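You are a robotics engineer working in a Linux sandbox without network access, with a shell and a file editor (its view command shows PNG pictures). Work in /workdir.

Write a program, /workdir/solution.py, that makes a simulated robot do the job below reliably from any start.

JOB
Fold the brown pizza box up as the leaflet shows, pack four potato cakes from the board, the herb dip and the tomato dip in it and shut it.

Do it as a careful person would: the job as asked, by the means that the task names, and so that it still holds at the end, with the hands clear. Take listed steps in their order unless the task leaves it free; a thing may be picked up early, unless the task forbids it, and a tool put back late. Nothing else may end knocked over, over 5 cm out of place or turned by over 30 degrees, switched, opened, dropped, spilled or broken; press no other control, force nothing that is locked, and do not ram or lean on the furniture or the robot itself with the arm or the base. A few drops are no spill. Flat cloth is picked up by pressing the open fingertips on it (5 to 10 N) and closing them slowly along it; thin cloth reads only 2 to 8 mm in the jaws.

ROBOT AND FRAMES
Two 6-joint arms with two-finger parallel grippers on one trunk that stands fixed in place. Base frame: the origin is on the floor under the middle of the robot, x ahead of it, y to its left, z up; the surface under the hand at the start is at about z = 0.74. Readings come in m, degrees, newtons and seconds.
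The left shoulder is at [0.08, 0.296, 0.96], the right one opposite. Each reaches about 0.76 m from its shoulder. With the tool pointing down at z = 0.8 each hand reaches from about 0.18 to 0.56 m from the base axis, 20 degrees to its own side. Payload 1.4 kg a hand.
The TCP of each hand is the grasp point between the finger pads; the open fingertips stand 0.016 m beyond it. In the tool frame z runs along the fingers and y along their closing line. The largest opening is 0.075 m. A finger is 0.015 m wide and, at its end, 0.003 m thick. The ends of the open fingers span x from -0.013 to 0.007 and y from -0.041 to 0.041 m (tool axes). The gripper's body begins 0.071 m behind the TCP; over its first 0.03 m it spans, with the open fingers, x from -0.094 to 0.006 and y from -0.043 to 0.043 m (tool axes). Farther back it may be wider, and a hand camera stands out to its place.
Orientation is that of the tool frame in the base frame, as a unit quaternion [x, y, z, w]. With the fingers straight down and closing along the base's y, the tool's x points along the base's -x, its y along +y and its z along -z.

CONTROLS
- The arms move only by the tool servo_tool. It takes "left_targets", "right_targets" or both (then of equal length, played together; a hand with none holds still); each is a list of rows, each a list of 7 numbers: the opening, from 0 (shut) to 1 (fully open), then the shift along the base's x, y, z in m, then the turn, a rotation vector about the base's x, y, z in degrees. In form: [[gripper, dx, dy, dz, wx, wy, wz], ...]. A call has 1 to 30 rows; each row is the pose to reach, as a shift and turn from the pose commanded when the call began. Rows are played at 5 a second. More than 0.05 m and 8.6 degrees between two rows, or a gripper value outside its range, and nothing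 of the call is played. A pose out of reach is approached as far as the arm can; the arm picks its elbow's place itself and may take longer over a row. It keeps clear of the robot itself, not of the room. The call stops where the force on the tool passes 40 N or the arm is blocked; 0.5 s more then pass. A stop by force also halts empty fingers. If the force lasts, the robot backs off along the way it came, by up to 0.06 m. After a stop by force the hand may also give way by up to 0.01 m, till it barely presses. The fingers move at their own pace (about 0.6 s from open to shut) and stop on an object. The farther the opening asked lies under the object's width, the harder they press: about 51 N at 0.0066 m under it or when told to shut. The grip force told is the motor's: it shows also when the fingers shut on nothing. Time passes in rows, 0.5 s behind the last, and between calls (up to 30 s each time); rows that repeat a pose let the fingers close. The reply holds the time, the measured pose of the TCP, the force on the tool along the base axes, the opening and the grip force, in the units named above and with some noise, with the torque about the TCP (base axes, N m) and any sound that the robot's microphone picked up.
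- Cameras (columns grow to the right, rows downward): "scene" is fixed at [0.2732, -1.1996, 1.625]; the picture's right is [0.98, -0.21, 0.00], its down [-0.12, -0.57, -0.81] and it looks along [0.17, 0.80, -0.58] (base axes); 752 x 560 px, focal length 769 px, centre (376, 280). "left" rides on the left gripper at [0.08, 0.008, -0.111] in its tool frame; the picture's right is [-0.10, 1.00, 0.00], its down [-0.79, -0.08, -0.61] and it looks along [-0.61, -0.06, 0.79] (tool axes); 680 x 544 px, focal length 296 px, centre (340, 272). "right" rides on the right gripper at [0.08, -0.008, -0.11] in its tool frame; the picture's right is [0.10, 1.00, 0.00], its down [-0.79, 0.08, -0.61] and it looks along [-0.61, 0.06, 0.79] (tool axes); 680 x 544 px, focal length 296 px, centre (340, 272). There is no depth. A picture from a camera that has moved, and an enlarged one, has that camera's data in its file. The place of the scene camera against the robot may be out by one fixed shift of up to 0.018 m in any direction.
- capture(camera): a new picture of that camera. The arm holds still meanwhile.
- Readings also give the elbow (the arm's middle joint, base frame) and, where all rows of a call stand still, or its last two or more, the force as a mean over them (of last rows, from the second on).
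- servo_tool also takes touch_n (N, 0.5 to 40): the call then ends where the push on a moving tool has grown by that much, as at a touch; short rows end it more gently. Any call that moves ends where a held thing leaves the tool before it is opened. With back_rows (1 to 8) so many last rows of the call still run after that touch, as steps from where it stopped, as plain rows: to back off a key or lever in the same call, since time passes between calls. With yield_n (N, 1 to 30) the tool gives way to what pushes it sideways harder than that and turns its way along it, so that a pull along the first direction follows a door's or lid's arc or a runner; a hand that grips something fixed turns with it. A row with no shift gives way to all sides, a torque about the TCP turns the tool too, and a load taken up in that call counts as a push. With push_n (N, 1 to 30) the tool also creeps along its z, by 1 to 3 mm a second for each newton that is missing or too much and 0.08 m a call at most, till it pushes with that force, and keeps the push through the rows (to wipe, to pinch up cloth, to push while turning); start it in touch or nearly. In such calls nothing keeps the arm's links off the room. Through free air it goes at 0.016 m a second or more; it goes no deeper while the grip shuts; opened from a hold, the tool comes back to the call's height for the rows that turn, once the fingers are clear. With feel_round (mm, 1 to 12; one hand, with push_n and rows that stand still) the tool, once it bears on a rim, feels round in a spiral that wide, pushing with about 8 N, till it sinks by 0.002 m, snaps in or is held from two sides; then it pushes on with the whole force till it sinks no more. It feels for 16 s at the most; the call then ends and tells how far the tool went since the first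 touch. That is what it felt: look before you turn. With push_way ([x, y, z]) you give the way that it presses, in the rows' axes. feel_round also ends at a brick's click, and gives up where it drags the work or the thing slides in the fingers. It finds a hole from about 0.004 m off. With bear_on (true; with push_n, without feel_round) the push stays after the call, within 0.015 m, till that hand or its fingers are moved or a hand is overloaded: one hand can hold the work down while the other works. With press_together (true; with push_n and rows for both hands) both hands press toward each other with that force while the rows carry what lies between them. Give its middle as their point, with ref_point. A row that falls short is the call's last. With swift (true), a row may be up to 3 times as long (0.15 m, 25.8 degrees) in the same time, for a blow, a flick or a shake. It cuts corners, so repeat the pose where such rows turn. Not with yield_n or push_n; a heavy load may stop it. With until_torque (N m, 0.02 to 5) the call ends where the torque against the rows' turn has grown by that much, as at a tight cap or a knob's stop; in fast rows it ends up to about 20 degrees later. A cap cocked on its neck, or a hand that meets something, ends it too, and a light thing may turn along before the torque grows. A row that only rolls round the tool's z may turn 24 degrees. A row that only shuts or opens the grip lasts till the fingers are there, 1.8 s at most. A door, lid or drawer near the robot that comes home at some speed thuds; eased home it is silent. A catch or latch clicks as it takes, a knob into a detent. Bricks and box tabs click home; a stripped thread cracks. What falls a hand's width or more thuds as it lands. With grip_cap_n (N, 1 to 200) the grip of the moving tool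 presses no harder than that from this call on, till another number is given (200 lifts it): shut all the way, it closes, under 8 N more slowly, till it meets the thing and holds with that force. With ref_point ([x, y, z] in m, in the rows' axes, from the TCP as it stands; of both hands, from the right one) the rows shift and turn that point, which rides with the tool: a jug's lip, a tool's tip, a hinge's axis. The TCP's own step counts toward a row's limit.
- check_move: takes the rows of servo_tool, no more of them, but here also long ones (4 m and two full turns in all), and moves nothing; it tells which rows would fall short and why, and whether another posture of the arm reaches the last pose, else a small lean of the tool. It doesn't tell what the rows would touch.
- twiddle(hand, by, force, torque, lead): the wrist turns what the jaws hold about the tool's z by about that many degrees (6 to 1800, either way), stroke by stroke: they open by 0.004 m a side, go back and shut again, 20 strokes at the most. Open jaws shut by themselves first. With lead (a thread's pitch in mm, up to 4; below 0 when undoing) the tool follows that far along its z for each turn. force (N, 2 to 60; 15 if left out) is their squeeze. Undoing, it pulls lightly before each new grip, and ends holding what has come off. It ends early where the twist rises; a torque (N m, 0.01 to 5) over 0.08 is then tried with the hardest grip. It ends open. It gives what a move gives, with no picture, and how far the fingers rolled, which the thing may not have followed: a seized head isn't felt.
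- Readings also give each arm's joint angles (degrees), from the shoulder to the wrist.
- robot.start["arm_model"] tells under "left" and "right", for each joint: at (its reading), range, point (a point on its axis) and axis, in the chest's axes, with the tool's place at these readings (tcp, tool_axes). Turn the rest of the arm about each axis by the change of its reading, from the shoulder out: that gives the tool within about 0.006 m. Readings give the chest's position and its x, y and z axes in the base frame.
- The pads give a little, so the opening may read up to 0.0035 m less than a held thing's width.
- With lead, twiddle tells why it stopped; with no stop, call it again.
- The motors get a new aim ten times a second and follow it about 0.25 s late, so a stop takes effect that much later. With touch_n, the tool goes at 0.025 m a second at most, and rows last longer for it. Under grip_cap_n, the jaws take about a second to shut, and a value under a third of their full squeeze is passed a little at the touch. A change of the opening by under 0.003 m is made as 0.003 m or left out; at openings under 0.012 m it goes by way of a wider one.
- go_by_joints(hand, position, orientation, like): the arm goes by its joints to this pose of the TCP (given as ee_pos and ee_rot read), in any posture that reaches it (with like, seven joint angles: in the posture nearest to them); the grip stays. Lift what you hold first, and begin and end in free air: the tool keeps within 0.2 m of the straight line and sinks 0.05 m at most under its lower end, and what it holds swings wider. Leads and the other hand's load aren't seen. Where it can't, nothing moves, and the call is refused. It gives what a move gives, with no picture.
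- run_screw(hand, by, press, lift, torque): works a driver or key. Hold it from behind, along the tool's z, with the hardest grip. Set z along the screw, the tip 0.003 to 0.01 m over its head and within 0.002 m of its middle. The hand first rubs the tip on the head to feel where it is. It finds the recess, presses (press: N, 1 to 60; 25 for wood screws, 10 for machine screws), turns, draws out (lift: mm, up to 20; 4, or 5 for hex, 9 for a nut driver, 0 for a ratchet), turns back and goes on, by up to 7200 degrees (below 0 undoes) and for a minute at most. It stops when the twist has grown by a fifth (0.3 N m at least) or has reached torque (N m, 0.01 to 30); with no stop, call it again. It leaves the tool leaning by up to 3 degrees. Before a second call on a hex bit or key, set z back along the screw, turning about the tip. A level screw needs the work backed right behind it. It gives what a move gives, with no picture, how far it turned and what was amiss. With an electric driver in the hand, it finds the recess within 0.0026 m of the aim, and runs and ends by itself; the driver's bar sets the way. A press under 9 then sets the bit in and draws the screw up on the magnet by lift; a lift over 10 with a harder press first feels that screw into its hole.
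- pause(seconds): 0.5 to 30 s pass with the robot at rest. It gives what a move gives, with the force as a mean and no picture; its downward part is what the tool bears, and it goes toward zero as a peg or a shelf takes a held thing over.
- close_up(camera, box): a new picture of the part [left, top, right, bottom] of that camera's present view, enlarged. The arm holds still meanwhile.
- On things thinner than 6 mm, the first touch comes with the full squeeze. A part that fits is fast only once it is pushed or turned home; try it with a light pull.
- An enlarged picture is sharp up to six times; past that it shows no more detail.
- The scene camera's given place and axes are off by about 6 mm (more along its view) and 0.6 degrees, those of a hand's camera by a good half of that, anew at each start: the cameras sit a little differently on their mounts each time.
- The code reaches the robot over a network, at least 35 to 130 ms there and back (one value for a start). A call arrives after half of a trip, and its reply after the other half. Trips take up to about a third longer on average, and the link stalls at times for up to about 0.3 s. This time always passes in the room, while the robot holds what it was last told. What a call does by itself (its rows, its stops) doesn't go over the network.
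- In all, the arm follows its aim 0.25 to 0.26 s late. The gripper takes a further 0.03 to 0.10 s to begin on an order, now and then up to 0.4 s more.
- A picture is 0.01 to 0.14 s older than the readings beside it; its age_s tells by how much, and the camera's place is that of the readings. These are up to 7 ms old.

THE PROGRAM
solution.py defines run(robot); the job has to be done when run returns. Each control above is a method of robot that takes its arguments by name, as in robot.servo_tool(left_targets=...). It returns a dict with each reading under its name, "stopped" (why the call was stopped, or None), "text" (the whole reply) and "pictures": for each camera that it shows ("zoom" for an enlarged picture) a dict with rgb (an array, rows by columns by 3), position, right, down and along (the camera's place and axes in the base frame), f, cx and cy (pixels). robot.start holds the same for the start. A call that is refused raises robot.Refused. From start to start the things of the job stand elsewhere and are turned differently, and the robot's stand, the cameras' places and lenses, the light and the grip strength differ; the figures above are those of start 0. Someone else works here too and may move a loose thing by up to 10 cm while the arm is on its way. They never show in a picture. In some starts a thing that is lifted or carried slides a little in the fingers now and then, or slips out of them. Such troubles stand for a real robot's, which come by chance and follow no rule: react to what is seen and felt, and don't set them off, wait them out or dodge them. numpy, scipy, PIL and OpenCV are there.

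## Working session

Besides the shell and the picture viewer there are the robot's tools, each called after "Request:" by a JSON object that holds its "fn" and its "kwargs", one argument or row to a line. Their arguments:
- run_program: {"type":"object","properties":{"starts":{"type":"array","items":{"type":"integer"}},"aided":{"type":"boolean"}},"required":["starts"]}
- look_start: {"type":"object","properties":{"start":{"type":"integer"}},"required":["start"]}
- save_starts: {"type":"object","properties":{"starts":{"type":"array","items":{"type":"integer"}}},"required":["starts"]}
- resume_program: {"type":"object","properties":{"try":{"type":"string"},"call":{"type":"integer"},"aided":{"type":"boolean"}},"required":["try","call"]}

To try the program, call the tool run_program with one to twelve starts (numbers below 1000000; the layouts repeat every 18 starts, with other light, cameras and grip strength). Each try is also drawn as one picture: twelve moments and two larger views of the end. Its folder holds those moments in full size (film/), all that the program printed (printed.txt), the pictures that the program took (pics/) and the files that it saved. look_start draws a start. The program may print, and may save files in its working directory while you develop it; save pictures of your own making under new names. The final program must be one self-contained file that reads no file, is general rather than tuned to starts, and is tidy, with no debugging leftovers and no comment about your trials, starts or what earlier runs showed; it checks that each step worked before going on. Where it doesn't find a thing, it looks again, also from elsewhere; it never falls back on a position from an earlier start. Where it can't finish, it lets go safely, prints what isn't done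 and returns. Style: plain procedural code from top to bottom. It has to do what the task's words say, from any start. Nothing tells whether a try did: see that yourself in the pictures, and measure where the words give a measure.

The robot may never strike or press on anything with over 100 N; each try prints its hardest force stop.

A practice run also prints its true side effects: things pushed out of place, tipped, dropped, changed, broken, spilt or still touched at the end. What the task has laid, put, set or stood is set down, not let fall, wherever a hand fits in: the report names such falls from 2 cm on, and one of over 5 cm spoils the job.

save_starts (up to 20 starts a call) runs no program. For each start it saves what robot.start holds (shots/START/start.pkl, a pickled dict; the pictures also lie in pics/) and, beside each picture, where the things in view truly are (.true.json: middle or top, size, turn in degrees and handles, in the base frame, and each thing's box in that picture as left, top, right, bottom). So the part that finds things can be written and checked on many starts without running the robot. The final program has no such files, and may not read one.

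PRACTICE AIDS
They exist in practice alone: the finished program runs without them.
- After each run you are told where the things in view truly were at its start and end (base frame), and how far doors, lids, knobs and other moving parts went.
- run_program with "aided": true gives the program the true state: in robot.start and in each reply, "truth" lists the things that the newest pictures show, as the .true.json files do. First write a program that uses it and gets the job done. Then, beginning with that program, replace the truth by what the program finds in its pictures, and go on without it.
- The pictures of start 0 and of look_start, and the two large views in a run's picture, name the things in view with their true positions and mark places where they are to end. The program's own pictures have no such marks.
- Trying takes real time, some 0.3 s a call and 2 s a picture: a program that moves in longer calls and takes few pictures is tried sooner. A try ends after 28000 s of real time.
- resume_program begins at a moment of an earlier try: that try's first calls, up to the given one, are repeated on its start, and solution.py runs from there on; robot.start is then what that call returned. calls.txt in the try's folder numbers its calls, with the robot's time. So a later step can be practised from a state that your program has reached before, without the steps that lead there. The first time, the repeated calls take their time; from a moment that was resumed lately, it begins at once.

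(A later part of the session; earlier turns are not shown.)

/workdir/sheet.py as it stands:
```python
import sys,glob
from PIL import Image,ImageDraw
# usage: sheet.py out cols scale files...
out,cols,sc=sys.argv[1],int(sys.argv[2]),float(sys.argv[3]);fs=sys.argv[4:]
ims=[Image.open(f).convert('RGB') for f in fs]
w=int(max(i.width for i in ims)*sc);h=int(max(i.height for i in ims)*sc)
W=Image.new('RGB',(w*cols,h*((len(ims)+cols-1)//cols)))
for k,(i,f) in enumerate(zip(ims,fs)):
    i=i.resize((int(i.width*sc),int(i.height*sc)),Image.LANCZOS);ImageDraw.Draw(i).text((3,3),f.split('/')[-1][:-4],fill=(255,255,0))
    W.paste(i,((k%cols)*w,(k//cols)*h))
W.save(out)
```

View /tmp/in.png

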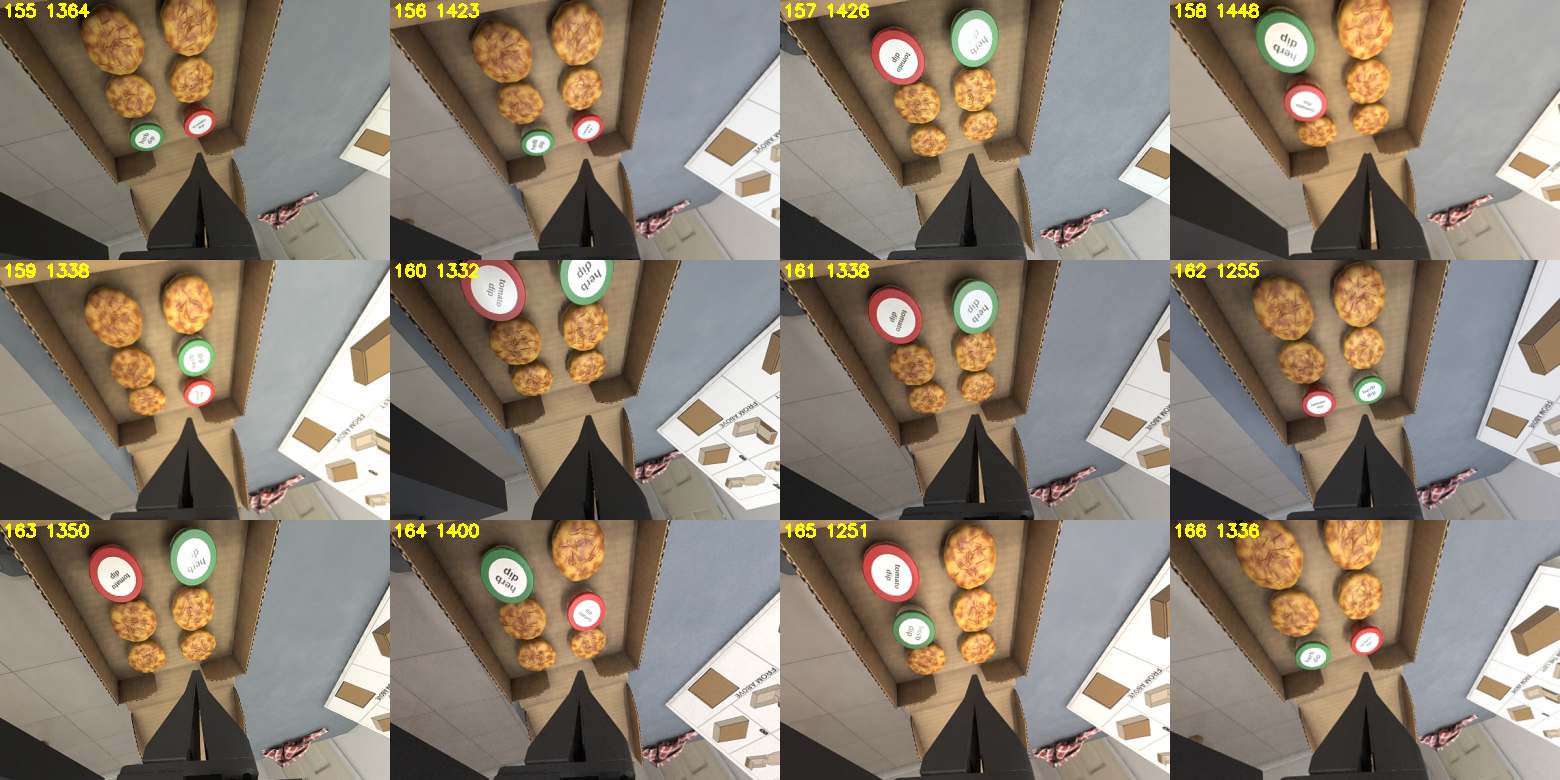

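View /tmp/shut.png

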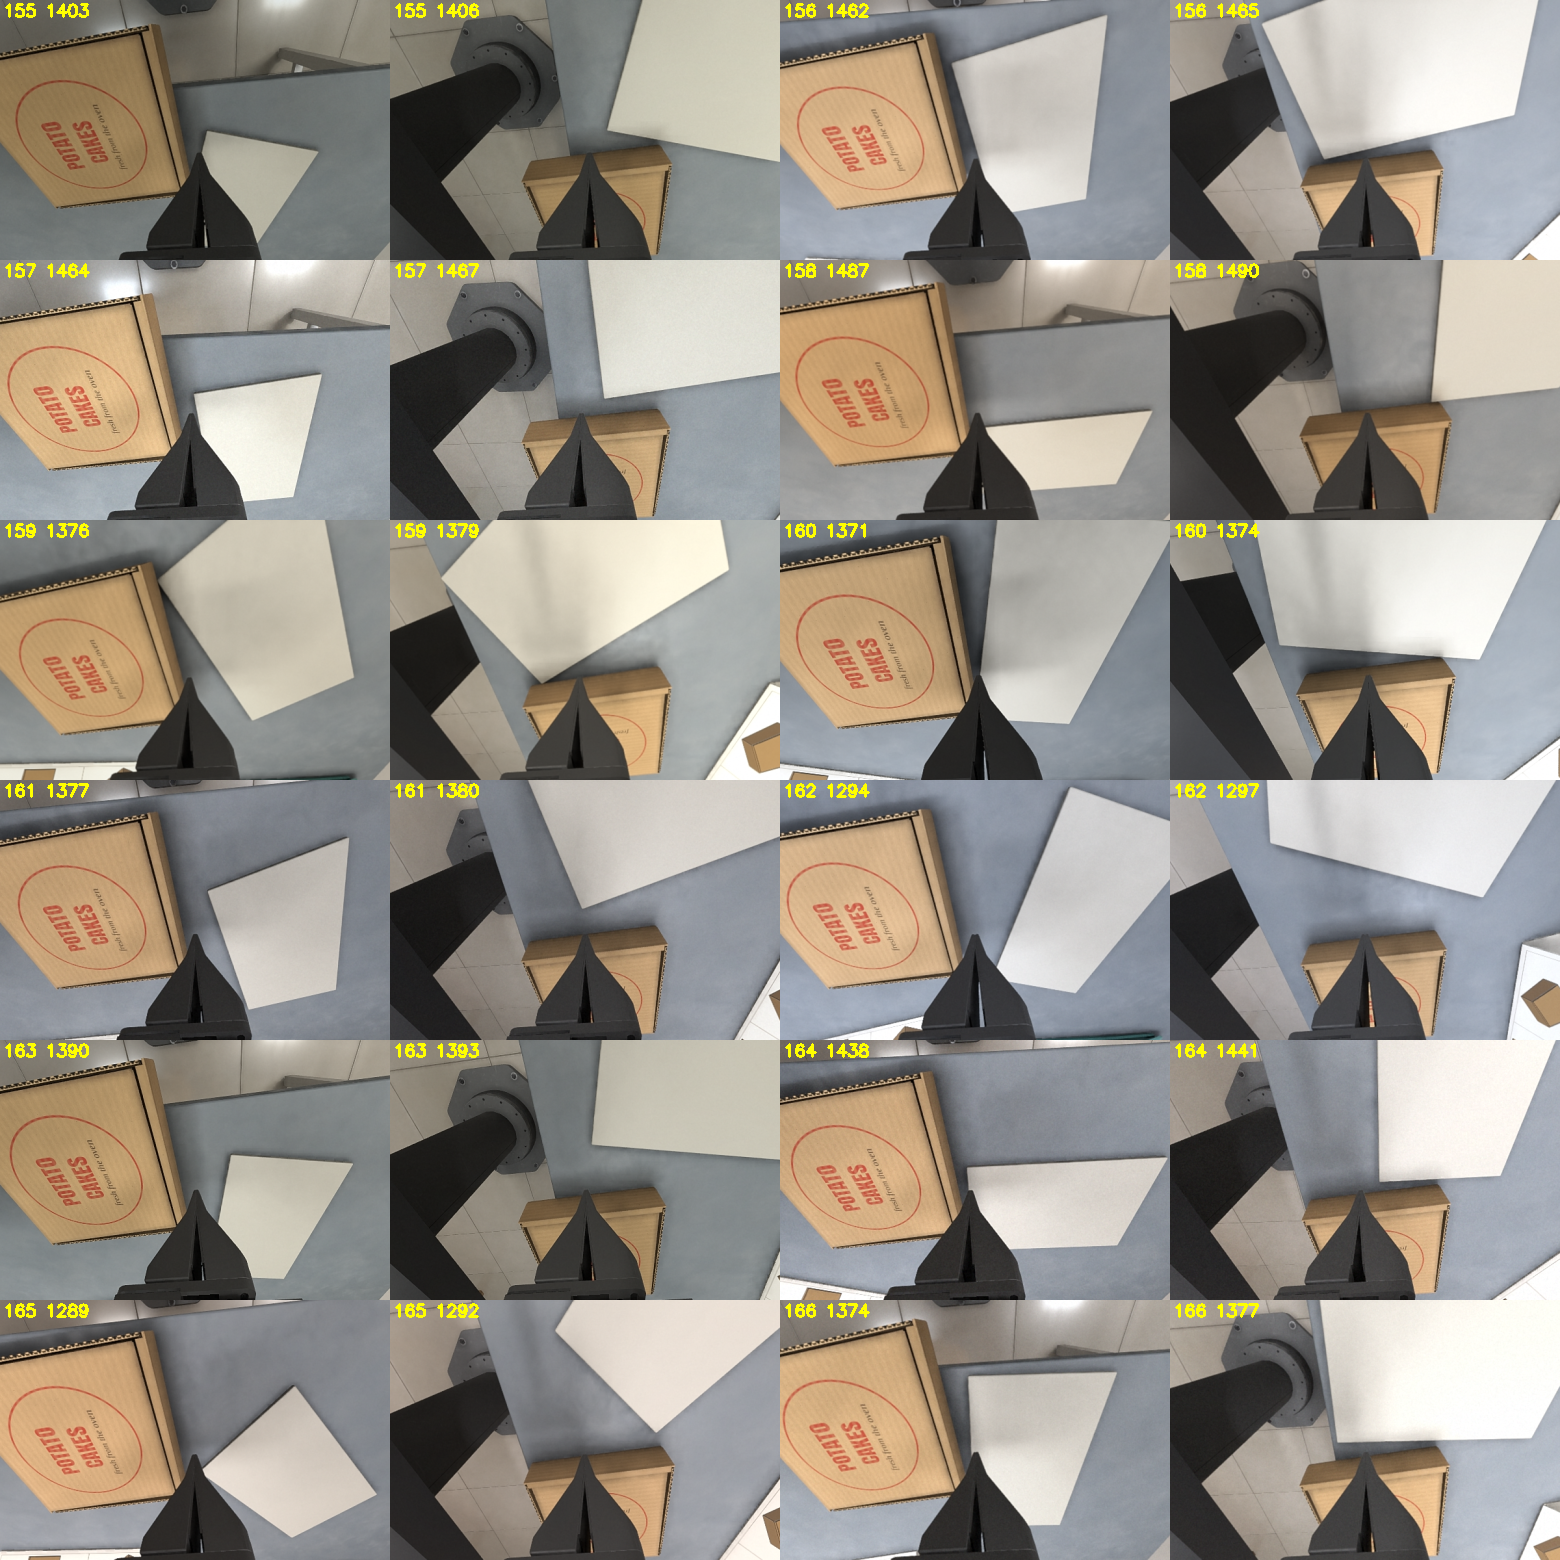

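View /workdir/runs/166_start159/film.png

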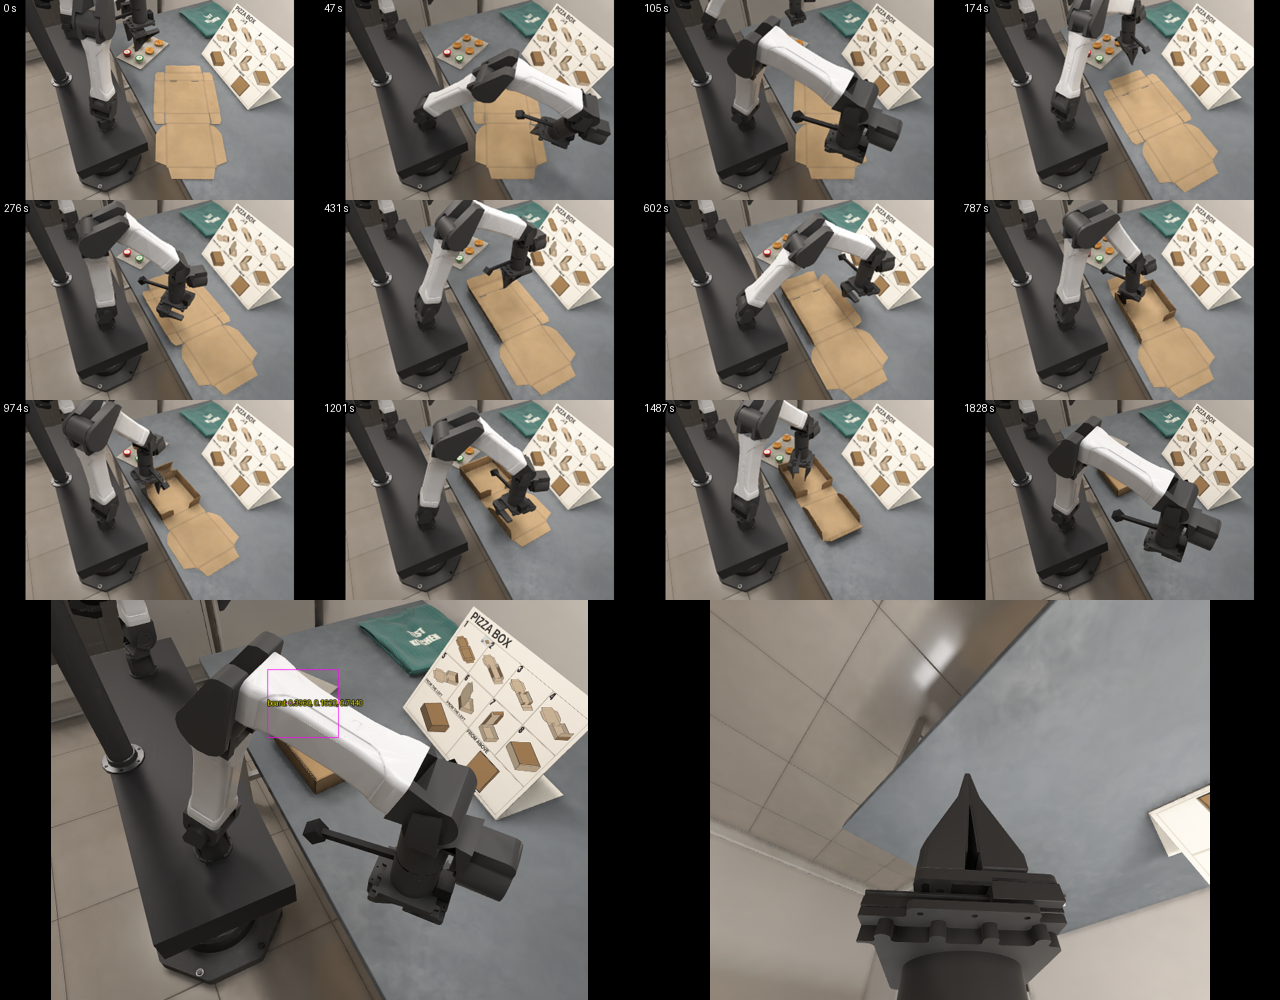

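```bash
cd /workdir && cmp solution.py runs/166_start159/solution.py && cmp solution.py old/final_v4.py && echo "tested file is in place" && python sheet.py /tmp/c.png 2 1 runs/166_start159/pics/1376_left.png runs/166_start159/pics/1379_left.png; grep -n -i "open(\|truth\|pickle\|DEV\|start [0-9]\|trial run" solution.py; grep -c "force stops\|passed its limit" runs/166_*/printed.txt | tr '\n' ' '; grep -i "slip" runs/166_*/printed.txt
```

```text
tested file is in place
458:def develop(view):
727:    return develop(take_view(h))
738:            W.box = search([develop(take_view('scene'))], expected, .25, np.arange(-150, 151, 5))
764:        rough = search([develop(v) for v in views], new_box(.47, -.2, 180), .2, np.arange(-75, 76, 5))
765:        first, last = (search([develop(v)], rough, .14, np.arange(-30, 31, 2)) for v in (before, after))
1172:    found = fit([develop(take_view(h))], pinched, [.001, .003], np.r_[.008, .008, 3, [1.5] * 14], (20, 10, 5, 2.5))
1488:        view = develop(take_view('left'))
1542:    view = develop(take_view('left'))
runs/166_start155/printed.txt:1 runs/166_start156/printed.txt:2 runs/166_start157/printed.txt:0 runs/166_start158/printed.txt:1 runs/166_start159/printed.txt:0 runs/166_start160/printed.txt:1 runs/166_start161/printed.txt:1 runs/166_start162/printed.txt:0 runs/166_start163/printed.txt:1 runs/166_start164/printed.txt:0 runs/166_start165/printed.txt:1 runs/166_start166/printed.txt:0 
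```

View /tmp/c.png

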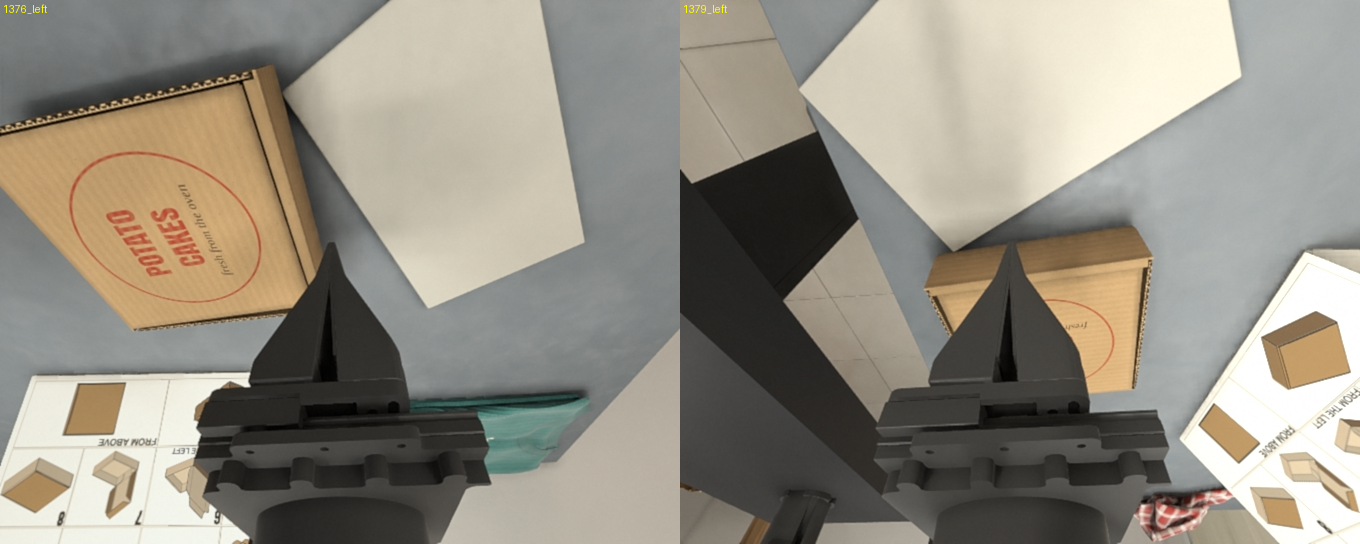

